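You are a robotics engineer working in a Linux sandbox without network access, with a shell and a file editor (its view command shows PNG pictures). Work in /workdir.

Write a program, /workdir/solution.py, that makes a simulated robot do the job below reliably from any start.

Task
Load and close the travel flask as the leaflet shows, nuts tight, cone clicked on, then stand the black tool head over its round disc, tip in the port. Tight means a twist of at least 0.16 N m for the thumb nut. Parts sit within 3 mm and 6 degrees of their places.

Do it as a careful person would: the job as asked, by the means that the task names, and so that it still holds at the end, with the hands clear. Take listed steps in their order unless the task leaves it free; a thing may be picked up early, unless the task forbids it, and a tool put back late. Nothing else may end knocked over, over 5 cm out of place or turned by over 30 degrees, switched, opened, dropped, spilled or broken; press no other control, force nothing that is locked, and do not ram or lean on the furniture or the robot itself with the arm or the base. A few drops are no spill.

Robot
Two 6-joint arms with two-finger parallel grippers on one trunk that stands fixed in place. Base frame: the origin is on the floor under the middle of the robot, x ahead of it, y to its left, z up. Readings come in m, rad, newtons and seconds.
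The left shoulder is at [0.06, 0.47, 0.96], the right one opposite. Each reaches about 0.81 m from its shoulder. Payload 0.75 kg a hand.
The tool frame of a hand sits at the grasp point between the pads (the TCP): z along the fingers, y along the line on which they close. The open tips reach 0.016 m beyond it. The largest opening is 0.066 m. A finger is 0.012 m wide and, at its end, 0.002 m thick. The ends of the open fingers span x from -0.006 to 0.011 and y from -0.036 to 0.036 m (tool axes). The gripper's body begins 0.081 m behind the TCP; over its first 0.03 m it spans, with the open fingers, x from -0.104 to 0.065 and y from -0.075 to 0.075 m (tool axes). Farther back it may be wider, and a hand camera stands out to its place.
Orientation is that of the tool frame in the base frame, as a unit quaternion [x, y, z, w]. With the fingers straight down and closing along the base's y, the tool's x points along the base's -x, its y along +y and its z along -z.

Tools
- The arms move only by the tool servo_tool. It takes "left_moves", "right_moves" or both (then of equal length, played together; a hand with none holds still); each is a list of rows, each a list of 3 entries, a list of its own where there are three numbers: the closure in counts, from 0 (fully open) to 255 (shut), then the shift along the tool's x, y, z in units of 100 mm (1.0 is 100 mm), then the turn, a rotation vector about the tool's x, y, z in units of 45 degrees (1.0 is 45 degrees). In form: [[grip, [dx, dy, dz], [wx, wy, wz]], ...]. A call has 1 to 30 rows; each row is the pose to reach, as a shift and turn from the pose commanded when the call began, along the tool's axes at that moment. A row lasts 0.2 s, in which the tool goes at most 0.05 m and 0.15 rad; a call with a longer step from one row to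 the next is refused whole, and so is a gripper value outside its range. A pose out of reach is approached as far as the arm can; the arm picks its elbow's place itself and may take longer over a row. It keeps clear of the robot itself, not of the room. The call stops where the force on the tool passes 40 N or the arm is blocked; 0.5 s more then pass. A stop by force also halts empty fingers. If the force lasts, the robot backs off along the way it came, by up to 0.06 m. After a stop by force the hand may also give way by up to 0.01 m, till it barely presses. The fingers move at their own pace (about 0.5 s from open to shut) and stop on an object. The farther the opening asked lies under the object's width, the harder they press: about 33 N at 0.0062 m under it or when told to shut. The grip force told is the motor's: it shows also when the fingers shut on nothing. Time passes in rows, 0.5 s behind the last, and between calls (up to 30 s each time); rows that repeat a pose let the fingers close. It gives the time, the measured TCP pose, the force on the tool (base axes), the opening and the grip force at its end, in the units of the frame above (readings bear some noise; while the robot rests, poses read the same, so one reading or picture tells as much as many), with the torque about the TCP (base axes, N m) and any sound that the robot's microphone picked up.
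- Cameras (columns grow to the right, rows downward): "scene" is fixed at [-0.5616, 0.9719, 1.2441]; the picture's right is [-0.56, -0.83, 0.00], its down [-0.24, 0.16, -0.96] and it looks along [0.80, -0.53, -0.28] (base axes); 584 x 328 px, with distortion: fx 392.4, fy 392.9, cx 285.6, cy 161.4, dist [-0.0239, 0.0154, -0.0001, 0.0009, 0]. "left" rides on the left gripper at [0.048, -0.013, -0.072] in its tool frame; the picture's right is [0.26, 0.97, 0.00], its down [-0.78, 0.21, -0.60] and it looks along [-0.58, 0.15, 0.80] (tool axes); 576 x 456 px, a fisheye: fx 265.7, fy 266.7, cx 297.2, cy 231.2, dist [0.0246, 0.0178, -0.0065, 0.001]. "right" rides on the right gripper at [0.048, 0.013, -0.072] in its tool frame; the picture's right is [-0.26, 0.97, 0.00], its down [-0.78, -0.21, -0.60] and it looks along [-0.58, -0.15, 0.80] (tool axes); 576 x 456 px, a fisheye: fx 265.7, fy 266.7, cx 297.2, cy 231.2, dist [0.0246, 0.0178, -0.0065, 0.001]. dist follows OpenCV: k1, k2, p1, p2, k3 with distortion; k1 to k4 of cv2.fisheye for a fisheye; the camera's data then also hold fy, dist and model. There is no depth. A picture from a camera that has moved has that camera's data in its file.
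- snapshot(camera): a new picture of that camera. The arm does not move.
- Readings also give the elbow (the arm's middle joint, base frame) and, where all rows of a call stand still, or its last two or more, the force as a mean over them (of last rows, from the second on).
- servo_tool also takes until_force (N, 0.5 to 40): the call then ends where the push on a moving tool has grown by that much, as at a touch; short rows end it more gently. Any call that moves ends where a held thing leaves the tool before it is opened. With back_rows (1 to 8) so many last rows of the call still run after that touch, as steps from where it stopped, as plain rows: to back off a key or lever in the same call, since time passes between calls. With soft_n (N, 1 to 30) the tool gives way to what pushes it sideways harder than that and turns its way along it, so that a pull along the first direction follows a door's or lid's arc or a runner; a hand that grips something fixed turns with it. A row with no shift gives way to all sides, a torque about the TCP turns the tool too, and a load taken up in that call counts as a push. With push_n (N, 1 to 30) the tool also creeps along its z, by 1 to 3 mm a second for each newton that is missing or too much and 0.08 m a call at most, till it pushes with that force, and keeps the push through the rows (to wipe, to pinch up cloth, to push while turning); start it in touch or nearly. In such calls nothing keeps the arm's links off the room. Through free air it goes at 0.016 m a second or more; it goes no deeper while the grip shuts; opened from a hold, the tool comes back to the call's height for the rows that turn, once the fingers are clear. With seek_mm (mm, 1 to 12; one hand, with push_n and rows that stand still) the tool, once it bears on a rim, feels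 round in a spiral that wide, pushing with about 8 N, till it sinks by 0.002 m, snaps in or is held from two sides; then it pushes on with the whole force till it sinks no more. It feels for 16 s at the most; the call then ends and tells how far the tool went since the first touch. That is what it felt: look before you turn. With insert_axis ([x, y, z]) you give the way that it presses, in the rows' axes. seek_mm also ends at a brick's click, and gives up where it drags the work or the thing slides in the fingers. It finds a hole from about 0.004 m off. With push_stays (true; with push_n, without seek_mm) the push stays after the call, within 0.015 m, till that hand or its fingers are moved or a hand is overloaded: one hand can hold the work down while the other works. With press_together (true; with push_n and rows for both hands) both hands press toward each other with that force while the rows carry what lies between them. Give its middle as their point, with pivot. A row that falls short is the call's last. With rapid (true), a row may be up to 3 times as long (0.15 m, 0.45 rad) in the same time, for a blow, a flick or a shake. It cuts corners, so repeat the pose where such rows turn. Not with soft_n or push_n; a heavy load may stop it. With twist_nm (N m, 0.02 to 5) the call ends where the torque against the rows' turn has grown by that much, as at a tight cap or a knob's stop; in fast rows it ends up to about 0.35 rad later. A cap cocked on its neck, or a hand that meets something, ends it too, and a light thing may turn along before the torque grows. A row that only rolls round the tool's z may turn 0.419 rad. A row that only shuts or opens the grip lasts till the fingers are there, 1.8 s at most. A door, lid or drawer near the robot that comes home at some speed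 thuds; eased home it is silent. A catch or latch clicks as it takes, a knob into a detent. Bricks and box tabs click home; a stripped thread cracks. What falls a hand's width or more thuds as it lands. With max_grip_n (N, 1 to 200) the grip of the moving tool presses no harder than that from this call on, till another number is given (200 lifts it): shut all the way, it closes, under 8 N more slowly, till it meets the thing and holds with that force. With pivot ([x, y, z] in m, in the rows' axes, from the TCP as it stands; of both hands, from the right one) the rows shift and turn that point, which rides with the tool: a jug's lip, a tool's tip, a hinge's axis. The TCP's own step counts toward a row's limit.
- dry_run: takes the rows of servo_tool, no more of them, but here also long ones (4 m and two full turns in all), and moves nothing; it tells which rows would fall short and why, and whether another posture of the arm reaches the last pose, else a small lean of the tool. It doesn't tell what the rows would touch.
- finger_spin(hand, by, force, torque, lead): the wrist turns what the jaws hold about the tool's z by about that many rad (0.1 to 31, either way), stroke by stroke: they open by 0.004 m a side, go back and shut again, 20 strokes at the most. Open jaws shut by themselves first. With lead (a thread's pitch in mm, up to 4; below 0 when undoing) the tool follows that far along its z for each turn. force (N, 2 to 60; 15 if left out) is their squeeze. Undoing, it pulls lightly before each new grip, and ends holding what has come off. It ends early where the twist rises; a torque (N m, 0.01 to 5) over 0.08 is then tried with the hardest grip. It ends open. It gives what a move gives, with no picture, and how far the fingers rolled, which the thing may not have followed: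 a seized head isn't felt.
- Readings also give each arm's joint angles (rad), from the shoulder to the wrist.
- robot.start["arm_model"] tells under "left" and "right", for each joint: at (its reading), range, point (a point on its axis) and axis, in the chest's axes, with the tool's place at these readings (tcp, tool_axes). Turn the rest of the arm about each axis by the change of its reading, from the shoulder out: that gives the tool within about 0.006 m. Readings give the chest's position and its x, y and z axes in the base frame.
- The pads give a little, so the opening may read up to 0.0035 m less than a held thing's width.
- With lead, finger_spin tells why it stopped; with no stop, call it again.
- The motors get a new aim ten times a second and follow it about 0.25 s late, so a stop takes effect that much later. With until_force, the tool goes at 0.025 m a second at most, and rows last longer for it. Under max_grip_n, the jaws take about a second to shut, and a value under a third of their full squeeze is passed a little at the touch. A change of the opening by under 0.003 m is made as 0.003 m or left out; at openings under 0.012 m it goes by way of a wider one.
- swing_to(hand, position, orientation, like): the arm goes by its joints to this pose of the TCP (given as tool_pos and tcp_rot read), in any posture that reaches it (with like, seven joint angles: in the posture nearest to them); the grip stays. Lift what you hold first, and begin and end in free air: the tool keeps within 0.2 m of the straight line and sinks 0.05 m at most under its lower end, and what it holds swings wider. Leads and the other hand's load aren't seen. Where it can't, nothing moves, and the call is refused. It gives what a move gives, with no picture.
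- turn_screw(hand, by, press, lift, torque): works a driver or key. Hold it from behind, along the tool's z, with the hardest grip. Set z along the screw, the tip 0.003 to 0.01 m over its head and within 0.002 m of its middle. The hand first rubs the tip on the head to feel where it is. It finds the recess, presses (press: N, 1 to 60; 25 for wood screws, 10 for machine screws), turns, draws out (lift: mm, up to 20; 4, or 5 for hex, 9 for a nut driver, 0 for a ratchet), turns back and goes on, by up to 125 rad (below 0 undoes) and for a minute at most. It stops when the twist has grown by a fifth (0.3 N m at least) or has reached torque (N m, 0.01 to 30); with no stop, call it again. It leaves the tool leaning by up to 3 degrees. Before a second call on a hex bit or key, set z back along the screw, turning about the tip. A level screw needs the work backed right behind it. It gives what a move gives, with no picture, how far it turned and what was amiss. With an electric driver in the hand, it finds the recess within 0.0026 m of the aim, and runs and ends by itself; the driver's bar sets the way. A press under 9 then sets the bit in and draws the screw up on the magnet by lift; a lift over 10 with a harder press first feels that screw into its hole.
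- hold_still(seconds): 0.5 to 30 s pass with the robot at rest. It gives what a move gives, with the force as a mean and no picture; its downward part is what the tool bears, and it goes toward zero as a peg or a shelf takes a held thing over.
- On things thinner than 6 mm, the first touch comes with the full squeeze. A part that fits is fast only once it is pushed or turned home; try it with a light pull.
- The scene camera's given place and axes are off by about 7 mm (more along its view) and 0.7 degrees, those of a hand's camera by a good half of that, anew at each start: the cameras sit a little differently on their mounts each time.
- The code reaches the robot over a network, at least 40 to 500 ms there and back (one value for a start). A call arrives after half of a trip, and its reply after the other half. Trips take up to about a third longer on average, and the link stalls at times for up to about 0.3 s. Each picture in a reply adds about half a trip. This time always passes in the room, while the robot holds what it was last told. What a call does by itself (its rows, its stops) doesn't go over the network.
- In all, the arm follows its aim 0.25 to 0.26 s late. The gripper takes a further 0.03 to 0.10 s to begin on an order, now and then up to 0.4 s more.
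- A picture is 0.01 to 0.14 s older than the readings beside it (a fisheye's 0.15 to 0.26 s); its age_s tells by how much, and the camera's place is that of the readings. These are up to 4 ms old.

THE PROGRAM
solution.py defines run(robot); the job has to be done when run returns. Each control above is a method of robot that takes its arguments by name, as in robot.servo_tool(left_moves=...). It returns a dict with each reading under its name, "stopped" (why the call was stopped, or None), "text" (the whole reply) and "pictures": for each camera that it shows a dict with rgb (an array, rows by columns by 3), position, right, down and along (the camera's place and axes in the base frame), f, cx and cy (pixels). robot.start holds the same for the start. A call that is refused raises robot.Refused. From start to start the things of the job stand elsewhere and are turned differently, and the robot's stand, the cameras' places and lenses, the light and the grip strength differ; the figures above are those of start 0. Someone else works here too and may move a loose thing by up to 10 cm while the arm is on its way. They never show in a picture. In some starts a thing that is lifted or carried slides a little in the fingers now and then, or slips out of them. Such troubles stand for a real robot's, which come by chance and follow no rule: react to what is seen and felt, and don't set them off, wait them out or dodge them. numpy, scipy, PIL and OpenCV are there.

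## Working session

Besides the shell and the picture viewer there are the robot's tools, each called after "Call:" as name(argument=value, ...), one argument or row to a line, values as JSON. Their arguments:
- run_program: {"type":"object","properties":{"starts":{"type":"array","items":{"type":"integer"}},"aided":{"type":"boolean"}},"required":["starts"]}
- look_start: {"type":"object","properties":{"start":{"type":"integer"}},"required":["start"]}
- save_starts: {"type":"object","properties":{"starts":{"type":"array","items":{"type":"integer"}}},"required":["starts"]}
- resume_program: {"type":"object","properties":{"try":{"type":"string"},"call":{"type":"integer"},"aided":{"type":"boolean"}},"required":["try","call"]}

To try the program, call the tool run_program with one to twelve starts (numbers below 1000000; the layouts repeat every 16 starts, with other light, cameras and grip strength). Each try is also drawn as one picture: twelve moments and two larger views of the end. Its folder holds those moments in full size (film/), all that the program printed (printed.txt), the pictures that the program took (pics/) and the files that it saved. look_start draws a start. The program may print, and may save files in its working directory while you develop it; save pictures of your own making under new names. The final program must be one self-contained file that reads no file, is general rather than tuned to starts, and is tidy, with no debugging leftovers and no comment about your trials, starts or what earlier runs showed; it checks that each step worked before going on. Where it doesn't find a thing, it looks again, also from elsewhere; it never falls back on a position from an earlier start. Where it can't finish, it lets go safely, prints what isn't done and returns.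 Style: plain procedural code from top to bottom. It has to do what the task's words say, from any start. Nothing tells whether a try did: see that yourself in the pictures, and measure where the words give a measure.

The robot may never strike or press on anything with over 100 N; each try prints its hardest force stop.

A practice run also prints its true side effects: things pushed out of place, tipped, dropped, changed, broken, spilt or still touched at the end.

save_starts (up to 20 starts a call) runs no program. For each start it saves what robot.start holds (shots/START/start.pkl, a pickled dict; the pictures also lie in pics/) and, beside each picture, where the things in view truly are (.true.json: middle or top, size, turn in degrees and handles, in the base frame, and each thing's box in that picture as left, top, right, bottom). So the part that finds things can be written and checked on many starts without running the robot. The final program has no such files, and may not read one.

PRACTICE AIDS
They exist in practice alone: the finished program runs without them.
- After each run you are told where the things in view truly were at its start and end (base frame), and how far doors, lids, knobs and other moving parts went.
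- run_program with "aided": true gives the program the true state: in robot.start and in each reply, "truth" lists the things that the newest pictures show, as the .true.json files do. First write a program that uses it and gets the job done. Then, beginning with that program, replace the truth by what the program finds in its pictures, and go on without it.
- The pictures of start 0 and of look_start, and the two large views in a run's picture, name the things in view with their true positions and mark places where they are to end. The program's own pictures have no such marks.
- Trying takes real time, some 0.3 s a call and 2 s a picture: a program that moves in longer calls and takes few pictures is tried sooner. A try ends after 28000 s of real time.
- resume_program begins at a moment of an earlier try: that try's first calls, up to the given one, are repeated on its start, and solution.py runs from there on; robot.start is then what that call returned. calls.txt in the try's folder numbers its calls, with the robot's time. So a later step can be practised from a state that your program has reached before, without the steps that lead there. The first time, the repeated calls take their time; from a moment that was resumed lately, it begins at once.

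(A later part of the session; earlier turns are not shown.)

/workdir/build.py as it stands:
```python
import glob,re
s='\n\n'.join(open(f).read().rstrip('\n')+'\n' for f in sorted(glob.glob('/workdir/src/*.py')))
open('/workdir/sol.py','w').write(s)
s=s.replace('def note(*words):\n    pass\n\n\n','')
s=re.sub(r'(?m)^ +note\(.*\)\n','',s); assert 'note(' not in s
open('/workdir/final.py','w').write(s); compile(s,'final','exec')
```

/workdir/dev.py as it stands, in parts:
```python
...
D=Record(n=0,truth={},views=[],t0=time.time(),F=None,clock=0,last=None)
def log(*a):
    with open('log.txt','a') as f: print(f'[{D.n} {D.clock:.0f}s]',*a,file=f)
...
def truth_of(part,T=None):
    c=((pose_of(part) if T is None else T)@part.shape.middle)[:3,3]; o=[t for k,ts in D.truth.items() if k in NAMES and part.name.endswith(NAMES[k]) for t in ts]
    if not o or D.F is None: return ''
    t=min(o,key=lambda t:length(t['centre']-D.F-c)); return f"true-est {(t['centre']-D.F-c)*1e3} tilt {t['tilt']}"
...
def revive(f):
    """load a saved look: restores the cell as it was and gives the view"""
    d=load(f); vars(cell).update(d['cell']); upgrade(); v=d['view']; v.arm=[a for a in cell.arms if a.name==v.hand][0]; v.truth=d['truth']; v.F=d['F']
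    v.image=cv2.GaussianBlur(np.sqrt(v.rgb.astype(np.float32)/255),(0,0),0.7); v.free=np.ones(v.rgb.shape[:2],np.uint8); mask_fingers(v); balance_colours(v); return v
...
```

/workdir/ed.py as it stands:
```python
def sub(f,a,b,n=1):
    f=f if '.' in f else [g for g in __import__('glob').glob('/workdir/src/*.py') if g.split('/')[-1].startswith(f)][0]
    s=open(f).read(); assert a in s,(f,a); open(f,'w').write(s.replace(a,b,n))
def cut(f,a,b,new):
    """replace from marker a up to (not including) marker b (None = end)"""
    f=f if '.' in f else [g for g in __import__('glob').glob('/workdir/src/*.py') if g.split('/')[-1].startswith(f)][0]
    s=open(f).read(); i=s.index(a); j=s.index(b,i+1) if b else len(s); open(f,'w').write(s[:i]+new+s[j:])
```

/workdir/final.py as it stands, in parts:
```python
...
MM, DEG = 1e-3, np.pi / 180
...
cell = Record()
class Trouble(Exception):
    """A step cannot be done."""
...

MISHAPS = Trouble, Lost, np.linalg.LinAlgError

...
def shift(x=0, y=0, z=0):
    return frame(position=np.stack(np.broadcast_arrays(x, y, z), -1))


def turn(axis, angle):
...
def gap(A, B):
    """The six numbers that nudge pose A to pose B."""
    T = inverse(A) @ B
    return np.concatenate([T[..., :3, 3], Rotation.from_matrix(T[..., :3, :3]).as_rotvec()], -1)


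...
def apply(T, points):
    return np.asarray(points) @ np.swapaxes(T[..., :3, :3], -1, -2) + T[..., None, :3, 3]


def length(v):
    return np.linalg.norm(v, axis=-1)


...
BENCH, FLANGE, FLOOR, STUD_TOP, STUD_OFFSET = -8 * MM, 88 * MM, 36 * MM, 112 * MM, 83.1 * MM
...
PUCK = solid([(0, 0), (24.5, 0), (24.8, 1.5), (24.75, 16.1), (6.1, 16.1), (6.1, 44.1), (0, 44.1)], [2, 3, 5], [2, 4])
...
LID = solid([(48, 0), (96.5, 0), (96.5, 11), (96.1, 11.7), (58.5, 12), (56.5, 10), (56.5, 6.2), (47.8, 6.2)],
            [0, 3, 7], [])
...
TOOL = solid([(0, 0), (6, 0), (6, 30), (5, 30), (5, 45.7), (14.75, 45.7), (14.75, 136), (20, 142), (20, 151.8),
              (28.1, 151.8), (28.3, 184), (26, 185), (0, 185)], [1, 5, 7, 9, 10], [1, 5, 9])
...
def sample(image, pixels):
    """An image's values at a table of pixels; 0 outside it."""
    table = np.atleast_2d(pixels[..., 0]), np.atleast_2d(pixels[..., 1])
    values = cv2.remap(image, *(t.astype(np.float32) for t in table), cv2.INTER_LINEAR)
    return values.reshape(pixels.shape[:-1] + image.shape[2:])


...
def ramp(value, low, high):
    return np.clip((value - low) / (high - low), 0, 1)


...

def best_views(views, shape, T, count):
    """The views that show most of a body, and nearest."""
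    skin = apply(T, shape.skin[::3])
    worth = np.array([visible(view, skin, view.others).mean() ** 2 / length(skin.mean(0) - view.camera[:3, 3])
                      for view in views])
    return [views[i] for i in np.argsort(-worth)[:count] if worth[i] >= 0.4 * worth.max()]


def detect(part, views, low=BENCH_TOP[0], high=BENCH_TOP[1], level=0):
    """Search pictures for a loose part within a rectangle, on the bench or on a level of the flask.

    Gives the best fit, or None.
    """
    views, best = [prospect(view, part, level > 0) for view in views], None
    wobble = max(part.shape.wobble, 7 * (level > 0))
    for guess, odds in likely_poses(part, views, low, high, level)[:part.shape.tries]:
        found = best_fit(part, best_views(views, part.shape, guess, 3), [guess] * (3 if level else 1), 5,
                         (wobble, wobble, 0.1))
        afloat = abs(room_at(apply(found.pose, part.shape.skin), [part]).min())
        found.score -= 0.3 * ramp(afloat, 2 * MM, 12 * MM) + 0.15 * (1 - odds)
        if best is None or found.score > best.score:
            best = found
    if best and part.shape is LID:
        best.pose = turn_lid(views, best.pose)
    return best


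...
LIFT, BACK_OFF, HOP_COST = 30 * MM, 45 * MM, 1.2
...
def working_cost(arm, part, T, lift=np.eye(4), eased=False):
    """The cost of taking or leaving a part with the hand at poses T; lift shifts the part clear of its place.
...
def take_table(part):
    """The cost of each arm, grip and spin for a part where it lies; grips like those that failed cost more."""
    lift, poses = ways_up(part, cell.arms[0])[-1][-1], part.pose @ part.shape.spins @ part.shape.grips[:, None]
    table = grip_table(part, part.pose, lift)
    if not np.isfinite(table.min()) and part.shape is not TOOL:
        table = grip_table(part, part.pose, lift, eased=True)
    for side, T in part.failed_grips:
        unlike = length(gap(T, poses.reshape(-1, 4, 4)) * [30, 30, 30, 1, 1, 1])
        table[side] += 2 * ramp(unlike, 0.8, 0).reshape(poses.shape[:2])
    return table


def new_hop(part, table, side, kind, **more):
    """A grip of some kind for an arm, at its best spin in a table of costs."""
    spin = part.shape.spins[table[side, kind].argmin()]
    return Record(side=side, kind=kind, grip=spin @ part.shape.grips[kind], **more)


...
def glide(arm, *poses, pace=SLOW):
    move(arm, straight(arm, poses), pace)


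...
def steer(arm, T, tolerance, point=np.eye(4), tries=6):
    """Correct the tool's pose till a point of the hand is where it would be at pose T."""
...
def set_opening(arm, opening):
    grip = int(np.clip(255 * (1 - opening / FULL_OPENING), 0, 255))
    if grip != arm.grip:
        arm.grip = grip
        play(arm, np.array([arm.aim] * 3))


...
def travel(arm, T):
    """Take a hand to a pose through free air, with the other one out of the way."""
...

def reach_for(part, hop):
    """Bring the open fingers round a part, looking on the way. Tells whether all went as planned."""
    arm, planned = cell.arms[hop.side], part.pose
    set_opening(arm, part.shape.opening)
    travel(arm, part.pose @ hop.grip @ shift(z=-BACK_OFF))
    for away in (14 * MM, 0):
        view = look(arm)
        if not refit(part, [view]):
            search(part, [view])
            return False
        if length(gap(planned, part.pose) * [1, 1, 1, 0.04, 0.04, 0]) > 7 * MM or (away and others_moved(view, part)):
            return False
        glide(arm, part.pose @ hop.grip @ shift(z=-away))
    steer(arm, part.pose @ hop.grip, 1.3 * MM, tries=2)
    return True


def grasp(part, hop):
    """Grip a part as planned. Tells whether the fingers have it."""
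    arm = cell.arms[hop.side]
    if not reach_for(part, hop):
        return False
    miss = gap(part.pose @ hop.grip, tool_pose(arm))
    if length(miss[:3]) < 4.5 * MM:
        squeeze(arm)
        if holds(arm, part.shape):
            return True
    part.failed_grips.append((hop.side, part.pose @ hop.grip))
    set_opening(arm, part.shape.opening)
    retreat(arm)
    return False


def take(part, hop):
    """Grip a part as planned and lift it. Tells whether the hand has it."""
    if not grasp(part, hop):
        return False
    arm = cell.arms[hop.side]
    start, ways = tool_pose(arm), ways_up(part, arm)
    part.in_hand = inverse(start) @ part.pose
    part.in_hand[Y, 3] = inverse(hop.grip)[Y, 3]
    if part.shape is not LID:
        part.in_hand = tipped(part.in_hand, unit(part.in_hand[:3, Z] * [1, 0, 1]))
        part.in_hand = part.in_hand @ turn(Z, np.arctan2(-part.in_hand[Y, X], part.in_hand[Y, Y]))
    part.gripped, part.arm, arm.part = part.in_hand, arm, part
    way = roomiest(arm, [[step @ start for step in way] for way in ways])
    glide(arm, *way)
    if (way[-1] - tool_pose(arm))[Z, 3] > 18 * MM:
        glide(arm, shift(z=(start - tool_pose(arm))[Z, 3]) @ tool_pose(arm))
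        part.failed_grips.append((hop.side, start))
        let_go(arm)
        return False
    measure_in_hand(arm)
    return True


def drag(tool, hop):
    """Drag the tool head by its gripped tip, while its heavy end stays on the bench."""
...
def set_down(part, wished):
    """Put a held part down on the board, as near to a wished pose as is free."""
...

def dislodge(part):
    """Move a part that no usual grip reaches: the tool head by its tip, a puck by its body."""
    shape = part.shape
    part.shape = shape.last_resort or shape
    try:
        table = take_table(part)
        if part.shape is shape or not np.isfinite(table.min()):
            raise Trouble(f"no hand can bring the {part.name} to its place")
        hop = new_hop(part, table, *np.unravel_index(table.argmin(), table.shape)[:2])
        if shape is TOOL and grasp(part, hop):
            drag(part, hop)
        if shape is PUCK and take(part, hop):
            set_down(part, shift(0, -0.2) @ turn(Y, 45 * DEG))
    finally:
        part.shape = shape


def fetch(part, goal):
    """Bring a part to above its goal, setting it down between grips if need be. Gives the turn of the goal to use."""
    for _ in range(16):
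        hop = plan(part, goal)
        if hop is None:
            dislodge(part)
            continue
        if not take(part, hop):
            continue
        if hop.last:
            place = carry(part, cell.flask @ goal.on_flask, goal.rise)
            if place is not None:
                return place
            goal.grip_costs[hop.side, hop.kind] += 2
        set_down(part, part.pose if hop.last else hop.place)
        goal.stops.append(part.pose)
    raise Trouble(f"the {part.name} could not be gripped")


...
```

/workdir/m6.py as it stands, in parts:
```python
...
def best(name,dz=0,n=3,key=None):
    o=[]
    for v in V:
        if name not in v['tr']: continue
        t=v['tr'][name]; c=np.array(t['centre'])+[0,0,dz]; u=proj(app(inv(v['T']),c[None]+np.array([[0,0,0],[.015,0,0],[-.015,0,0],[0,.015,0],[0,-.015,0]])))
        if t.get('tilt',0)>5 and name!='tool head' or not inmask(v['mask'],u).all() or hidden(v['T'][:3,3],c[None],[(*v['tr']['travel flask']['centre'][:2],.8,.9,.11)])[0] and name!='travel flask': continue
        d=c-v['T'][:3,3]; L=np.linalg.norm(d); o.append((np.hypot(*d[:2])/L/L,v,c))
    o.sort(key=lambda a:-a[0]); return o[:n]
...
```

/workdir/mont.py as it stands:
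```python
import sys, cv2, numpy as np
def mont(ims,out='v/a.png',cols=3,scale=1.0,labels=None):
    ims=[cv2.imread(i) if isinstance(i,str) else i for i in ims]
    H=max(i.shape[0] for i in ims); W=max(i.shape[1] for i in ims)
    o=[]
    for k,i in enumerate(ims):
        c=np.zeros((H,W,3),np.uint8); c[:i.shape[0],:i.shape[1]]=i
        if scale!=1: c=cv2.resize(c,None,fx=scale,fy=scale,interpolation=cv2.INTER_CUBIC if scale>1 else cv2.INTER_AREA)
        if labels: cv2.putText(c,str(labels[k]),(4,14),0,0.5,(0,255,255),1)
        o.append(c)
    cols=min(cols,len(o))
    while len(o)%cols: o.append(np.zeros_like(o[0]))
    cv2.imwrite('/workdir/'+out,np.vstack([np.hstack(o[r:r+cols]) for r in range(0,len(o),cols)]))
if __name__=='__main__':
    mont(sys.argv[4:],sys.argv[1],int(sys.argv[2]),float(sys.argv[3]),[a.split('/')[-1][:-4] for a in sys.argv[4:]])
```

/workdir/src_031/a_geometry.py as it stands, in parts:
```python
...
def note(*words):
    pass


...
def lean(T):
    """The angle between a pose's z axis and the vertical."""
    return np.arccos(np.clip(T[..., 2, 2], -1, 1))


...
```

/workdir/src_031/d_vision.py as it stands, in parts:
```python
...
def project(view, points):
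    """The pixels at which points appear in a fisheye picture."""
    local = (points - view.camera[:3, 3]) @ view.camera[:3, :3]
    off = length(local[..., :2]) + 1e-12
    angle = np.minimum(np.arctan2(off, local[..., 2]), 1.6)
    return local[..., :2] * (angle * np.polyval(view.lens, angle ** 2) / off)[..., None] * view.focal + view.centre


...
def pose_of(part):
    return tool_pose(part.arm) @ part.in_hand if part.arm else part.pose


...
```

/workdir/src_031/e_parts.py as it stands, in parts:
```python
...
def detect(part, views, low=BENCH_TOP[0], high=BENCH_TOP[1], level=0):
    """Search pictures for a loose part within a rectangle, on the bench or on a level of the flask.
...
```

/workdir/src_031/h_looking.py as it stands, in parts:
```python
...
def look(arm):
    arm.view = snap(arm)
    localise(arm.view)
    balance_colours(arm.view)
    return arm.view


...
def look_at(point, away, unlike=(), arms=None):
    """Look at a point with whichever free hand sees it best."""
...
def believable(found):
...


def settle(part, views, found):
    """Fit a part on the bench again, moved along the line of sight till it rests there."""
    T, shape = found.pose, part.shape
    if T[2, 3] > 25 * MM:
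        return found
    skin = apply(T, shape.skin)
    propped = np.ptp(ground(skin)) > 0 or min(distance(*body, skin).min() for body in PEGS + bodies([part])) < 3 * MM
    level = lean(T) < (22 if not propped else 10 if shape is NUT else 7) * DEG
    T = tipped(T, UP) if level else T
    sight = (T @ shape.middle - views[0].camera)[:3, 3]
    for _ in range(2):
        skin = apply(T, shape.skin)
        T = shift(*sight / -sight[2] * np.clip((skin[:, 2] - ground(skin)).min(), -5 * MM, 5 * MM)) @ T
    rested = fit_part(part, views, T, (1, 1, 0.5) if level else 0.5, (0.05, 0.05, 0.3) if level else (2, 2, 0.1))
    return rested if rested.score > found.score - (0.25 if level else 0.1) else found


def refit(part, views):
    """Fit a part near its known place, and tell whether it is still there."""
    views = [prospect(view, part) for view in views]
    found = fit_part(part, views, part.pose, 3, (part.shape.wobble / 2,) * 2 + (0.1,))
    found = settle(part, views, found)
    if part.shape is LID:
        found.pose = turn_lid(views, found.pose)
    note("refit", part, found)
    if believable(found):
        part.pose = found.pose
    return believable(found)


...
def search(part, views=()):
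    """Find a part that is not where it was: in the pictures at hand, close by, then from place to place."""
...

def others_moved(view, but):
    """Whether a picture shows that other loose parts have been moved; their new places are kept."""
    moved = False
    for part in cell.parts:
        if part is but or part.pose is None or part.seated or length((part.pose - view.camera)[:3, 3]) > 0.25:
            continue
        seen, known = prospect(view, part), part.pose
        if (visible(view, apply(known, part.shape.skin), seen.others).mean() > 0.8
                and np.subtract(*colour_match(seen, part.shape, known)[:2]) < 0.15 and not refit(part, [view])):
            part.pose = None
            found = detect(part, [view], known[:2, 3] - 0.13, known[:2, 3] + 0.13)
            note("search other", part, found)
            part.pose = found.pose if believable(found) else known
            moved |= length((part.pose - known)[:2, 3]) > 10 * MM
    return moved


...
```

```bash
cd /workdir && export OMP_NUM_THREADS=1 && cat > e8.py <<'EOF'
from ed import *
sub('a','MISHAPS = Trouble, Lost, np.linalg.LinAlgError','MISHAPS = Trouble, Lost, ValueError, cv2.error')
sub('d','''    table = np.atleast_2d(pixels[..., 0]), np.atleast_2d(pixels[..., 1])
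    values = cv2.remap(image, *(t.astype(np.float32) for t in table), cv2.INTER_LINEAR)
''','''    table = [np.atleast_2d(pixels[..., axis]).astype(np.float32) for axis in (X, Y)]
    values = cv2.remap(image, *table, cv2.INTER_LINEAR) if pixels.size else image[:0]
''')
# settle moves to the parts section and is applied to what is detected
s=open('src/h_looking.py').read(); i=s.index('def settle'); j=s.index('def refit'); body=s[i:j]
open('src/h_looking.py','w').write(s[:i]+s[j:])
body=body.replace('''    T, shape = found.pose, part.shape
    if T[2, 3] > 25 * MM:
        return found
    skin = apply(T, shape.skin)
''','''    T, shape = found.pose, part.shape
    skin = apply(T, shape.skin)
    if skin[:, Z].min() > FLOOR / 2:
        return found
''')
sub('e','def best_views',body+'def best_views')
sub('e','''    if best and part.shape is LID:
''','''    if best:
        best.pose = settle(part, best_views(views, part.shape, best.pose, 3), best).pose
    if best and part.shape is LID:
''')
cut('i','def reach_for','def grasp','''def still_suits(part, hop, planned):
    """Whether a grip that was planned for one pose of a part also serves for the pose now known."""
    change = length(gap(planned, part.pose) * [1, 1, 1, 0.04, 0.04, 0])
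    return change < 7 * MM or change < 20 * MM and np.isfinite(
        working_cost(cell.arms[hop.side], part, (part.pose @ hop.grip)[None])[0])


def reach_for(part, hop):
    """Bring the open fingers round a part, looking on the way. Tells whether all went as planned."""
    arm, planned = cell.arms[hop.side], part.pose
    set_opening(arm, part.shape.opening)
    travel(arm, part.pose @ hop.grip @ shift(z=-BACK_OFF))
    for away in (14 * MM, 0):
        view = look(arm)
        seen = refit(part, [view])
        if not seen:
            search(part, [view])
        if not seen or not still_suits(part, hop, planned):
            part.failed_grips.append((hop.side, planned @ hop.grip, 0.5))
            return False
        if away and others_moved(view, part):
            return False
        glide(arm, part.pose @ hop.grip @ shift(z=-away))
    steer(arm, part.pose @ hop.grip, 1.3 * MM, tries=2)
    return True


''')
sub('i','part.failed_grips.append((hop.side, part.pose @ hop.grip))','part.failed_grips.append((hop.side, part.pose @ hop.grip, 2))')
sub('i','part.failed_grips.append((hop.side, start))','part.failed_grips.append((hop.side, start, 2))')
sub('f','for side, T in part.failed_grips:','for side, T, penalty in part.failed_grips:')
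sub('f','table[side] += 2 * ramp(unlike','table[side] += penalty * ramp(unlike')
cut('i','def dislodge','    for _ in range(16):','''def dislodge(part):
    """Move a part that no usual grip reaches: the tool head by its tip, a puck by its body.

    Tells whether there is any such grip.
    """
    shape = part.shape
    part.shape = shape.last_resort or shape
    try:
        table = take_table(part)
        if part.shape is shape or not np.isfinite(table.min()):
            return False
        hop = new_hop(part, table, *np.unravel_index(table.argmin(), table.shape)[:2])
        note("plan dislodge", part, f"{hop.side} {table.min():.2f}")
        if shape is TOOL and grasp(part, hop):
            drag(part, hop)
        if shape is PUCK and take(part, hop):
            set_down(part, shift(0, -0.2) @ turn(Y, 45 * DEG))
        return True
    finally:
        part.shape = shape


def fetch(part, goal):
    """Bring a part to above its goal, setting it down between grips if need be. Gives the turn of the goal to use."""
    second_looks = []
''')
sub('i','''        if hop is None:
            dislodge(part)
            continue
''','''        if hop is None:
            if not dislodge(part):
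                look_again(part, second_looks)
            continue
''')
sub('h','def others_moved','''def look_again(part, views):
    """Add a new side's view of a part that seems to lie out of every hand's reach, and fit it anew."""
    view = len(views) < 3 and look_at((part.pose @ part.shape.middle)[:3, 3], 0.09, views)
    if not view:
        raise Trouble(f"no hand can bring the {part.name} to its place")
    views.append(view)
    if not refit(part, views):
        search(part, views)


def others_moved''')
EOF
python3 e8.py && python3 build.py && python3 lint.py final.py; cat t26.py; ls t2*.py; grep -l "survey\|detect" t*.py
```

```text
from dev import *
import glob,re,sys
class Stop(Exception): pass
def fetch(part,goal):
    t=time.process_time(); h=sol.plan(part,goal)
    s=f'{part.name[:6]} '+('none' if h is None else f'{h.side}{"T" if h.last else "F"} {h.cost:.2f} {180-lean(part.pose@h.grip)/DEG:.0f}')+f' {time.process_time()-t:.0f}s'
    if h and part.shape is TOOL:
        arm=cell.arms[h.side]; start=part.pose@h.grip; arm.q=joints_for(arm,start); arm.opening=.0295; arm.part=part
        ways=[[st@start for st in w] for w in ways_up(part,arm)]; w=roomiest(arm,ways); s+=f' way {[i for i,x in enumerate(ways) if x is w]} clr {clearance(arm,straight(arm,w),.03,[part]).min()*1e3:.1f}'
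    raise Stop(s)
sol.fetch=fetch; sol.follow_flask=lambda:None
for d in sorted(glob.glob('runs/029*'))[int(sys.argv[1])::2]:
    L=open(d+'/log.txt').read(); o=[]
    for f in sorted(glob.glob(d+'/ck/*.pkl'),key=lambda f:int(f.split('/')[-1][:-4]))[1:]:
        restore(f)
        if cell.done>10: continue
        n=f.split('/')[-1][:-4]; m=re.search(r'\[%s \d+s\] plan .*? (\d) last (\w)\w+ cost (\S+).* lean (\d+)'%n,L)
        _,step,*a=sol.steps()[cell.done]
        try: step(*a)
        except Stop as e: o.append(str(e)+(' (%s%s %s %s)'%m.groups() if m else ''))
    print(d[-2:],' | '.join(o),flush=True)
t2.py
t20.py
t21.py
t22.py
t23.py
t24.py
t25.py
t26.py
t27.py
t28.py
t29.py
t6.py
```

```bash
cd /workdir && export OMP_NUM_THREADS=1 && cat > t34.py <<'EOF'
from dev import *
import glob,re,sys
sol.note=lambda *a:None
st=sol.settle
for d in (sorted(glob.glob('runs/030*'))+sorted(glob.glob('runs/032*')))[int(sys.argv[1])::2]:
    L=open(d+'/log.txt').read(); n=int(re.search(r'checkpoint (\d+) find the parts',L).group(1))
    fs=[f for f in sorted(glob.glob(d+'/lk/*.pkl')) if int(f[-8:-4])<=n][1:]
    V=[revive(f) for f in fs]; D.truth=V[-1].truth; D.F=V[-1].F
    for v in V: v.arm=[a for a in cell.arms if a.name==v.hand][0]
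    V=[v for v in V if v.localised]
    for p in cell.parts: p.pose=None
    o=[]
    for p in cell.parts:
        keep=[]
        def settle(part,views,found): keep.append(found.pose); return st(part,views,found)
        sol.settle=settle; f=detect(p,V)
        if believable(f):
            p.pose=f.pose
            def err(T):
                m=re.match(r'true-est \[(.*)\] tilt (\d+)',truth_of(p,T)); e=np.array(m.group(1).split(),float); return f'{length(e):.1f}/{lean(T)/DEG-int(m.group(2)):.0f}'
            o.append(f'{p.name[:3]} {err(keep[0])}>{err(f.pose)}')
        else: o.append(p.name[:3]+' none')
    print(d[-5:],' '.join(o),flush=True)
EOF
(python3 t34.py 0 > o0.txt 2>&1 &  python3 t34.py 1 > o1.txt 2>&1; wait); cat o0.txt o1.txt
```

```text
art80 lid 0.3/0>0.3/0 dis 1.0/1>1.0/0 tea 0.6/1>0.4/0 pur 0.9/-1>0.6/-1 ora 1.2/0>0.9/0 too 6.4/-0>5.5/-0 con 2.3/1>2.1/0 fir 0.8/4>0.3/0 sec 1.7/-7>1.3/-7
art82 lid 0.2/0>0.4/0 dis 1.0/0>0.7/0 tea 0.8/1>0.8/0 pur 1.1/1>1.0/0 ora 0.6/1>0.5/0 too 4.6/-1>4.4/-1 con 1.9/1>1.3/0 fir 1.1/1>0.9/0 sec 1.4/2>1.2/0
art85 lid 0.3/0>0.3/0 dis 1.0/0>0.8/0 tea 1.0/-1>0.9/-1 pur 1.9/1>1.4/0 ora 0.6/-1>0.5/-1 too 4.9/-1>4.8/-1 con 2.2/1>1.8/0 fir 0.4/2>0.6/0 sec 3.4/4>2.9/4
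art88 lid 0.3/0>0.3/0 dis 0.7/0>0.5/0 tea 0.6/1>0.5/0 pur 0.9/1>0.8/0 ora 0.9/-1>0.8/-1 too 5.4/-1>4.7/-1 con 0.9/0>0.9/0 fir 1.1/5>1.0/5 sec 1.0/4>1.0/0
art92 lid 0.4/0>0.4/0 dis 0.4/0>0.5/0 tea 0.8/1>0.7/0 pur 0.3/1>0.2/0 ora 0.5/0>0.4/0 too 5.4/-1>4.6/-1 con 1.7/1>0.9/0 fir 0.5/4>0.4/0 sec 1.5/5>0.9/0
art94 lid 0.4/0>0.3/0 dis 0.8/0>0.7/0 tea 0.7/-0>0.8/-0 pur 1.7/0>1.3/0 ora 1.2/1>1.1/0 too 5.1/-1>4.6/-0 con 0.7/0>0.8/0 fir 0.3/2>0.4/0 sec 0.5/-3>0.6/-3
10001 lid 0.5/0>0.5/0 dis 0.6/1>0.5/0 tea 1.8/-1>1.5/-1 pur 1.1/-0>0.4/-0 ora 0.6/0>0.6/0 too none con 1.3/1>1.1/0 fir 1.6/5>1.2/0 sec 1.1/1>0.8/0
10003 lid 0.4/0>0.4/0 dis 0.4/0>0.4/0 tea 1.1/0>0.9/0 pur 1.3/-2>1.0/-1 ora 0.5/1>0.5/0 too 5.2/-0>4.9/-0 con 1.4/1>1.4/0 fir 1.0/2>0.9/0 sec 1.4/-3>1.2/-3
10008 lid 0.2/0>0.2/0 dis 0.5/0>0.5/0 tea 0.7/0>0.6/0 pur 1.1/1>0.8/0 ora 0.9/-0>0.9/-0 too 5.2/-1>4.7/-1 con 0.8/0>0.8/0 fir 1.1/-4>0.8/-4 sec 1.1/3>1.1/0
20002 lid 0.4/0>0.4/0 dis 0.8/1>0.4/0 tea 0.9/1>0.5/0 pur 0.7/2>0.7/0 ora 0.4/0>0.3/0 too 5.9/-0>5.2/-0 con 1.5/2>1.2/0 fir 0.9/4>0.9/0 sec 3.2/13>3.0/14
20014 lid 0.5/0>0.4/0 dis 0.8/1>0.6/0 tea 0.9/-1>0.7/-1 pur 1.6/0>1.3/0 ora 1.4/0>1.2/0 too 5.2/-1>4.4/-1 con 3.1/2>1.7/0 fir 0.4/2>0.6/0 sec 1.3/-3>1.2/-3
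art81 lid 0.3/0>0.2/0 dis 0.5/0>0.4/0 tea 1.1/-1>0.8/-1 pur 2.3/0>0.5/1 ora 1.0/1>0.8/0 too 4.7/-1>4.1/-0 con 1.4/0>1.2/0 fir 1.3/1>1.1/0 sec 1.3/5>0.9/0
art84 lid 0.3/0>0.2/0 dis 0.9/0>0.6/0 tea 0.8/-1>0.7/-1 pur 1.5/1>1.1/0 ora 0.6/0>1.0/0 too 4.9/-1>4.2/-1 con 2.2/2>1.3/0 fir 0.8/6>1.0/0 sec 0.9/1>0.8/0
art87 lid 0.3/0>0.4/0 dis 0.6/0>0.5/0 tea 0.5/0>0.5/0 pur 0.6/0>0.5/0 ora 0.7/-1>0.5/-1 too 5.9/-1>4.7/-1 con 1.8/1>1.4/0 fir 3.6/16>0.7/0 sec 3.0/8>1.1/0
art90 lid 0.4/0>0.3/0 dis 1.1/0>0.9/0 tea 0.9/0>0.9/0 pur 2.2/-1>1.5/-1 ora 0.9/1>0.8/0 too 5.4/-1>4.5/-1 con 1.7/0>1.3/0 fir 0.5/-1>0.5/-1 sec 0.9/2>0.9/0
art93 lid 0.4/0>0.3/0 dis 0.5/0>0.5/0 tea 3.4/1>1.2/0 pur 1.3/0>0.9/0 ora 0.6/0>0.5/0 too 5.5/-0>5.2/-0 con 1.6/0>1.5/0 fir 1.5/6>1.3/0 sec 0.9/-2>0.9/-2
art95 lid 0.2/0>0.1/0 dis 0.7/0>0.7/0 tea 0.8/0>0.8/0 pur 1.7/0>1.3/0 ora 0.6/1>1.1/0 too 5.1/-1>4.5/-1 con 1.1/0>1.1/0 fir 1.1/2>0.9/0 sec 0.6/2>0.7/0
10002 lid 0.2/0>0.2/0 dis 0.5/1>0.3/0 tea 0.8/0>0.9/0 pur 0.7/2>0.6/0 ora 0.6/0>0.5/0 too 5.3/-1>4.8/-1 con 1.9/1>1.7/0 fir 1.5/2>1.1/0 sec 1.3/3>1.3/0
10004 lid 0.2/0>0.2/0 dis 0.6/0>0.4/0 tea 0.8/-1>0.7/-1 pur 1.5/0>1.0/0 ora 1.3/1>1.1/0 too 5.1/-1>4.5/-1 con 3.3/1>2.0/0 fir 1.0/2>0.9/0 sec 0.8/5>0.9/0
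20000 lid 0.5/0>0.5/0 dis 0.5/0>0.5/0 tea 1.1/0>0.8/0 pur 1.1/-1>0.9/-1 ora 0.6/1>0.5/0 too 5.5/-0>5.2/-0 con 1.6/1>1.5/0 fir 0.8/2>0.8/0 sec 1.4/-8>1.3/-8
20007 lid 0.2/0>0.1/0 dis 0.5/1>0.5/0 tea 0.2/1>0.1/0 pur 0.4/0>0.4/0 ora 0.5/-1>0.5/-1 too 5.3/-1>4.9/-1 con 1.4/1>0.8/0 fir 0.8/1>0.6/0 sec 1.7/7>0.7/0
```

```bash
cd /workdir; ls v pics | head -60; grep -n "search" runs/032_start10001/log.txt | head -3 | cut -c1-150
```

```text
pics:

v:
a.jpg
a.png
b.jpg
b.png
c.png
left0.png
left1.png
scene0.png
scene1.png
21:[50 104s] search teal puck [-128.7 -279.    -4.1] lean 14.6 az -175 sup 0.65 col 0.71 n 121
32:[80 166s] search teal puck [-17.4 -29.8  35.4] lean 0.8 az -107 sup 0.62 col 0.68 n 232
43:[105 238s] search purple puck [-6.8 24.1 67.8] lean 123.3 az -38 sup 0.58 col 0.81 n 148
```

```bash
cd /workdir && sed -n 1,16p runs/032_start10001/log.txt | cut -c1-170; ls runs/032_start10001/lk | head -12 | tr '\n' ' '; python3 -c "
import cv2
im=cv2.imread('start0/pics/000_scene.png'); print(im.shape); cv2.imwrite('v/a.jpg',cv2.resize(im,None,fx=2,fy=2,interpolation=cv2.INTER_CUBIC))"; ls runs | head -12 | tr '\n' ' '; grep -il leaflet *.py
```

```text
[0 0s] cwd /workdir/runs/032_start10001
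[0 0s] rings  1 [2 1 0] [80.6 86.1 88.7]
[0 0s] == checkpoint 0 find the flask
[13 22s] flask  [ 0.1 -0.1  0.  -0.  -0.  -0. ] sup 0.72 n 508
[36 68s] == checkpoint 36 find the parts
[36 68s]    lid [ -0.1 225.4  -0.3] lean 0.1 az 159 true-est [ 0.1 -0.4  0.3] tilt 0
[36 68s]    disc [  44.6 -184.9    0.5] lean 0.9 az -158 true-est [ 0.5 -0.  -0.4] tilt 0
[36 68s]    teal puck [-109.3 -280.5   -0.8] lean 20.3 az -179 true-est [-0.  -1.4  1.1] tilt 21
[36 68s]    purple puck [-114.4 -386.5   -3.3] lean 14.9 az -111 true-est [ 0.5 -0.2  1. ] tilt 15
[36 68s]    orange puck [  -4.3 -371.2    0.5] lean 0.4 az 164 true-est [ 0.4  0.1 -0.5] tilt 0
[36 68s]    tool head [ 185.2 -275.6    0.2] lean 82.9 az 88 true-est [ 1.3 -0.1  5.3] tilt 83
[36 68s]    cone [ -68.5 -154.5    0.4] lean 1.4 az -30 true-est [ 0.2 -0.4 -1.3] tilt 0
[36 68s]    first nut [ -15.  -292.1    0.4] lean 5.1 az -97 true-est [ 0.1 -1.2 -1. ] tilt 0
[36 68s]    second nut [-105.2 -212.3    0.3] lean 1.3 az -88 true-est [ 0.2 -0.5 -1. ] tilt 0
[36 68s] cost teal puck 1.16
[36 68s] plan teal puck 1 last True to [-18.  -31.2  36. ] 0 lean 7
0000.pkl 0013.pkl 0024.pkl 0027.pkl 0030.pkl 0033.pkl 0036.pkl 0040.pkl 0043.pkl 0050.pkl 0055.pkl 0059.pkl (328, 584, 3)
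002_start2 004_start3 005_start12 005_start9 006_start3 007_start0 007_start1 008_start0 008_start1 008_start2 008_start3 009_start0 final.py
sol.py
```

View /workdir/v/a.jpg

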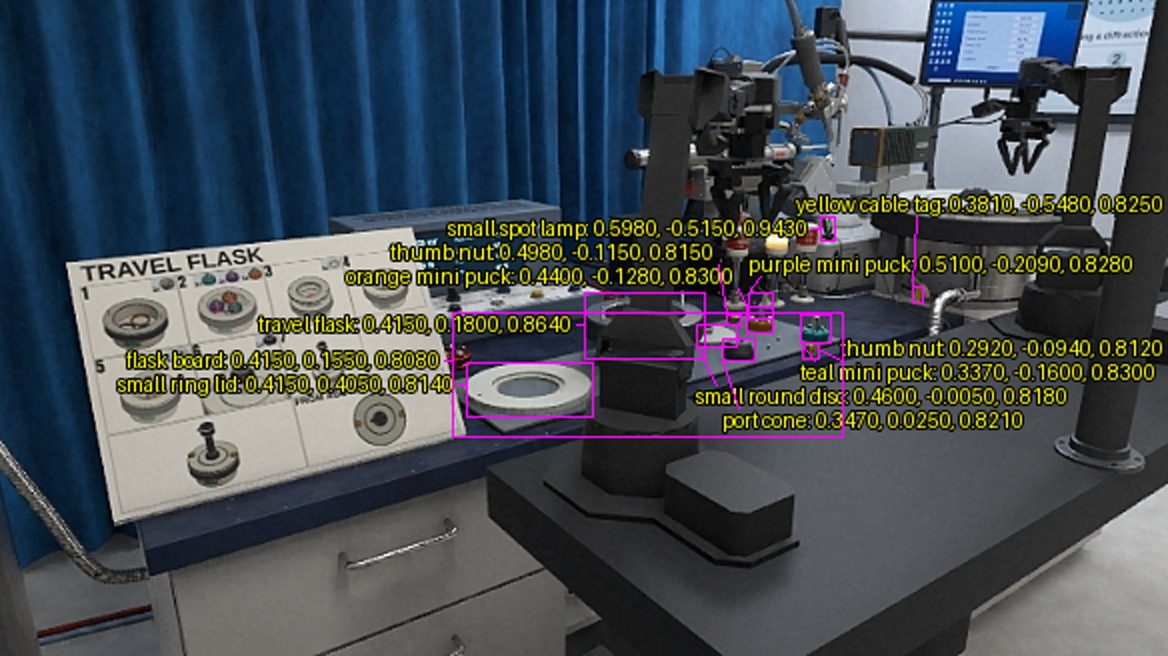

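```bash
cd /workdir && export OMP_NUM_THREADS=1 && for d in runs/030* runs/029*; do echo "## $d $(grep -E 'plan( dislodge)? tool|drag tool' $d/log.txt | sed -E 's/.*(plan|drag) tool head (.) (last (.))?.*lean ([0-9]+).*/\2\4\5/; s/.*drag tool.*/drag/' | tr '\n' ' ') | $(grep -E 'refit tool' $d/log.txt | sed -E 's/.*true-est \[ *(.*)\] tilt (.*)/(\1)\2/; s/  */ /g' | awk 'NR%2==1 {printf "%s ",$0} END{printf "LAST %s",$0}')"; done | cut -c1-250
```

```text
## runs/030_start80 drag 0T35  | (1.3 1.7 4. )83 (1.6 1.8 3.9)83 (0.9 -0.6 2.9)87 (-1.3 -7.2 1.5)0 LAST (-1.3 -7.2 1.5)0
## runs/030_start81  | LAST 
## runs/030_start82 drag 1F31 1T3  | (-1.4 -0.9 6.1)83 (0.9 -0.1 3.3)87 (-1.9 -0. 3.5)83 (0.8 -4.7 -0.1)0 LAST (0.8 -4.7 -0.1)0
## runs/030_start84 drag 1F33 1T11  | (-0.7 -0.6 3.6)83 (0.8 -1.1 2.9)87 (-1.2 -0. 3.9)83 (-1.6 -5.7 0.2)0 LAST (-1.6 -5.7 0.2)0
## runs/030_start85 0T40  | (0.3 1.5 4.4)83 (0.8 -3.7 -1.3)0 LAST (0.8 -3.7 -1.3)0
## runs/030_start87 1F43 1T1  | (1.5 0.5 4.3)83 (-1.5 -1.6 2.4)83 (-2. -3.4 0.9)0 LAST (-2. -3.4 0.9)0
## runs/030_start88  | LAST 
## runs/030_start90 drag drag 1F41 1T2  | (-0.5 0.9 7. )83 (-1.4 0.6 6.7)83 (-1.7 1.3 4. )83 (-2. -0.5 3. )83 (-3. -4. -1.1)0 LAST (-3. -4. -1.1)0
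## runs/030_start92 1T39  | (0.9 -0.1 3.8)83 (2.5 -2.1 -1.2)0 LAST (2.5 -2.1 -1.2)0
## runs/030_start93 0T37  | (1.2 -1.4 3.4)83 (0.2 3.9 -0.9)0 LAST (0.2 3.9 -0.9)0
## runs/030_start94 drag drag 1F27 0T11  | (0.6 0.5 4. )83 (-1.1 0.9 4. )83 (-0.9 1.2 2.6)87 (-0.1 -1.2 3.8)83 (-2.3 -3.5 -1.5)0 LAST (-2.3 -3.5 -1.5)0
## runs/030_start95 drag 1F32 1F29 1F27 1F40 0T11  | (0.6 0.4 3.4)83 (1.1 -0. 4.1)83 (0.5 -0.3 4.1)83 (0.9 -0. 3.2)87 (0.3 -0.3 3.5)87 (0.5 -0.4 3.2)87 (-0.4 -0.2 3.8)87 (0.7 -0.2 3.9)83 (-3.9 -7.1 0.9)0 LAST (-3.9 -7.1 0.9)0
## runs/029_start50 drag 1F30 1T2  | (0.5 2.5 3.7)83 (-0.2 0.1 3.4)87 (-2.1 -0.7 3.8)83 (-0.4 -4.5 -0.7)0 LAST (-0.4 -4.5 -0.7)0
## runs/029_start64 0T40 0T28 0T26  | (1.2 -0.7 3.8)83 (1.3 -0.8 3.3)83 (0.8 -0.7 3.6)83 (0.5 -3.9 -0.9)0 LAST (0.5 -3.9 -0.9)0
## runs/029_start65 1F32 1T2  | (0.4 0.9 4.6)83 (-3.8 0.5 1.6)83 (3.1 -1.4 -1.1)0 LAST (3.1 -1.4 -1.1)0
## runs/029_start67 0T34  | (1.1 -1.1 3.2)83 (0.1 3.5 -0.7)0 LAST (0.1 3.5 -0.7)0
## runs/029_start69 0T46 0T29 0T26  | (1.2 -1. 3.1)83 (0.8 -0.5 3.4)83 (-0.9 -0.6 3.5)83 (1.7 4.6 -1.2)0 LAST (1.7 4.6 -1.2)0
## runs/029_start70 0T48  | (1.5 -1.1 2. )83 (-2.2 4.1 -1.9)0 LAST (-2.2 4.1 -1.9)0
## runs/029_start71 1F46 1T3  | (1.2 0.8 3.9)83 (-3.1 -2.5 1.5)83 (-1.9 -4.6 -1.4)0 LAST (-1.9 -4.6 -1.4)0
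## runs/029_start73 0T39  | (0.6 1.2 4.7)83 (-0.9 4.5 -1.3)0 LAST (-0.9 4.5 -1.3)0
## runs/029_start75 drag 0T38 1F31 0T7  | (-0.4 0.6 3.7)83 (-0.9 0.7 2.8)87 (-0.6 0.1 2.6)87 (-0.8 -2. 3.2)83 (3.3 0.4 -1.9)0 LAST (3.3 0.4 -1.9)0
## runs/029_start77  | LAST 
## runs/029_start78 drag drag 1F28 0T12  | (-1.4 0.8 6.4)83 (-1.5 0.6 3.8)83 (-1. 0.6 2.6)87 (-0.5 -0.8 3.7)83 (-2.8 -2.6 -1.4)0 LAST (-2.8 -2.6 -1.4)0
## runs/029_start79 drag drag drag drag 1F19 0T11  | (1.6 1.4 3.8)83 (-3.9 1.1 8. )83 (14.9 -2.6 3.8)83 (1.5 -0.1 4. )83 (0.6 0.3 4. )83 (-0.9 0.9 3.2)87 (-1.2 -1.9 3.5)83 LAST (-3.3 -2.4 -1.4)0
```

```bash
cd /workdir && export OMP_NUM_THREADS=1 && cat show.py | head -30; for r in 80 92 93; do grep -E 'refit tool|in hand tool' runs/030_start$r/log.txt | sed -E 's/^\[([0-9]+).*(refit|in hand).*/\1:\2/' | tr '\n' ' '; echo; done
```

```text
"""python3 show.py run_dir [numbers..] : overlay montage of saved looks"""
from dev import *
import glob
from mont import mont
d=sys.argv[1]; fs=sorted(glob.glob(f'runs/{d}/lk/*.pkl')); a=[x for x in sys.argv[2:] if x.isdigit()]; o=dict(x.split('=') for x in sys.argv[2:] if '=' in x)
if a: fs=[f for f in fs if int(f[-8:-4]) in map(int,a)]
s=float(o.get('s',.75)); ims=[]
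for f in fs:
    v=revive(f); im=overlay(v,s) if o.get('raw','0')=='0' else cv2.resize(np.ascontiguousarray(v.rgb[...,::-1]),None,fx=s,fy=s,interpolation=cv2.INTER_CUBIC)
    if 'c' in o: x0,y0,x1,y1=[int(float(k)*s) for k in o['c'].split(',')]; im=im[y0:y1,x0:x1].copy()
    cv2.putText(im,f[-8:-4],(4,16),0,.5,(0,255,255),1); ims.append(im)
n=int(o.get('n',4)); ims+=[ims[0]*0]*(-len(ims)%n)
cv2.imwrite('v/a.jpg',np.vstack([np.hstack(ims[k:k+n]) for k in range(0,len(ims),n)]),[1,90])
506:refit 509:refit 512:refit 515:refit 529:refit 532:refit 537:in hand 541:in hand 544:in hand 547:in hand 556:refit 
562:refit 565:refit 572:in hand 576:in hand 579:in hand 588:refit 
529:refit 532:refit 539:in hand 543:in hand 546:in hand 549:in hand 552:in hand 561:refit 
```

```bash
cd /workdir && export OMP_NUM_THREADS=1 && cat > t35.py <<'EOF'
from dev import *
ims=[]
for d,n in (('80',506),('80',529),('80',556),('92',562),('92',588),('93',529),('93',561),('93',552)):
    v=revive(f'runs/030_start{d}/lk/{n:04d}.pkl'); p=cell.parts[5]; T=pose_of(p)
    c=project(v,apply(T,[[0,0,.166]]))[0]; r=int(.055*266/length((T@shift(z=.166)-v.camera)[:3,3]))
    im=(np.sqrt(v.rgb/255.)*255).astype(np.uint8)[...,::-1]
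    im=cv2.getRectSubPix(np.ascontiguousarray(im),(2*r,2*r),tuple(map(float,c))); im=cv2.resize(im,(320,320),interpolation=cv2.INTER_CUBIC); cv2.putText(im,f'{d}/{n}',(4,16),0,.5,(0,255,255),1); ims.append(im)
    print(d,n,[ (t['yaw'],t['size']) for t in v.truth['tool head']])
cv2.imwrite('v/a.jpg',np.vstack([np.hstack(ims[:4]),np.hstack(ims[4:])]))
EOF
python3 t35.py
```

```text
80 506 [(147.0, [0.066, 0.057, 0.185])]
80 529 [(125.0, [0.066, 0.057, 0.185])]
80 556 [(107.0, [0.066, 0.057, 0.185])]
92 562 [(147.0, [0.066, 0.057, 0.185])]
92 588 [(164.0, [0.066, 0.057, 0.185])]
93 529 [(147.0, [0.066, 0.057, 0.185])]
93 561 [(-93.0, [0.066, 0.057, 0.185])]
93 552 [(-93.0, [0.066, 0.057, 0.185])]
```

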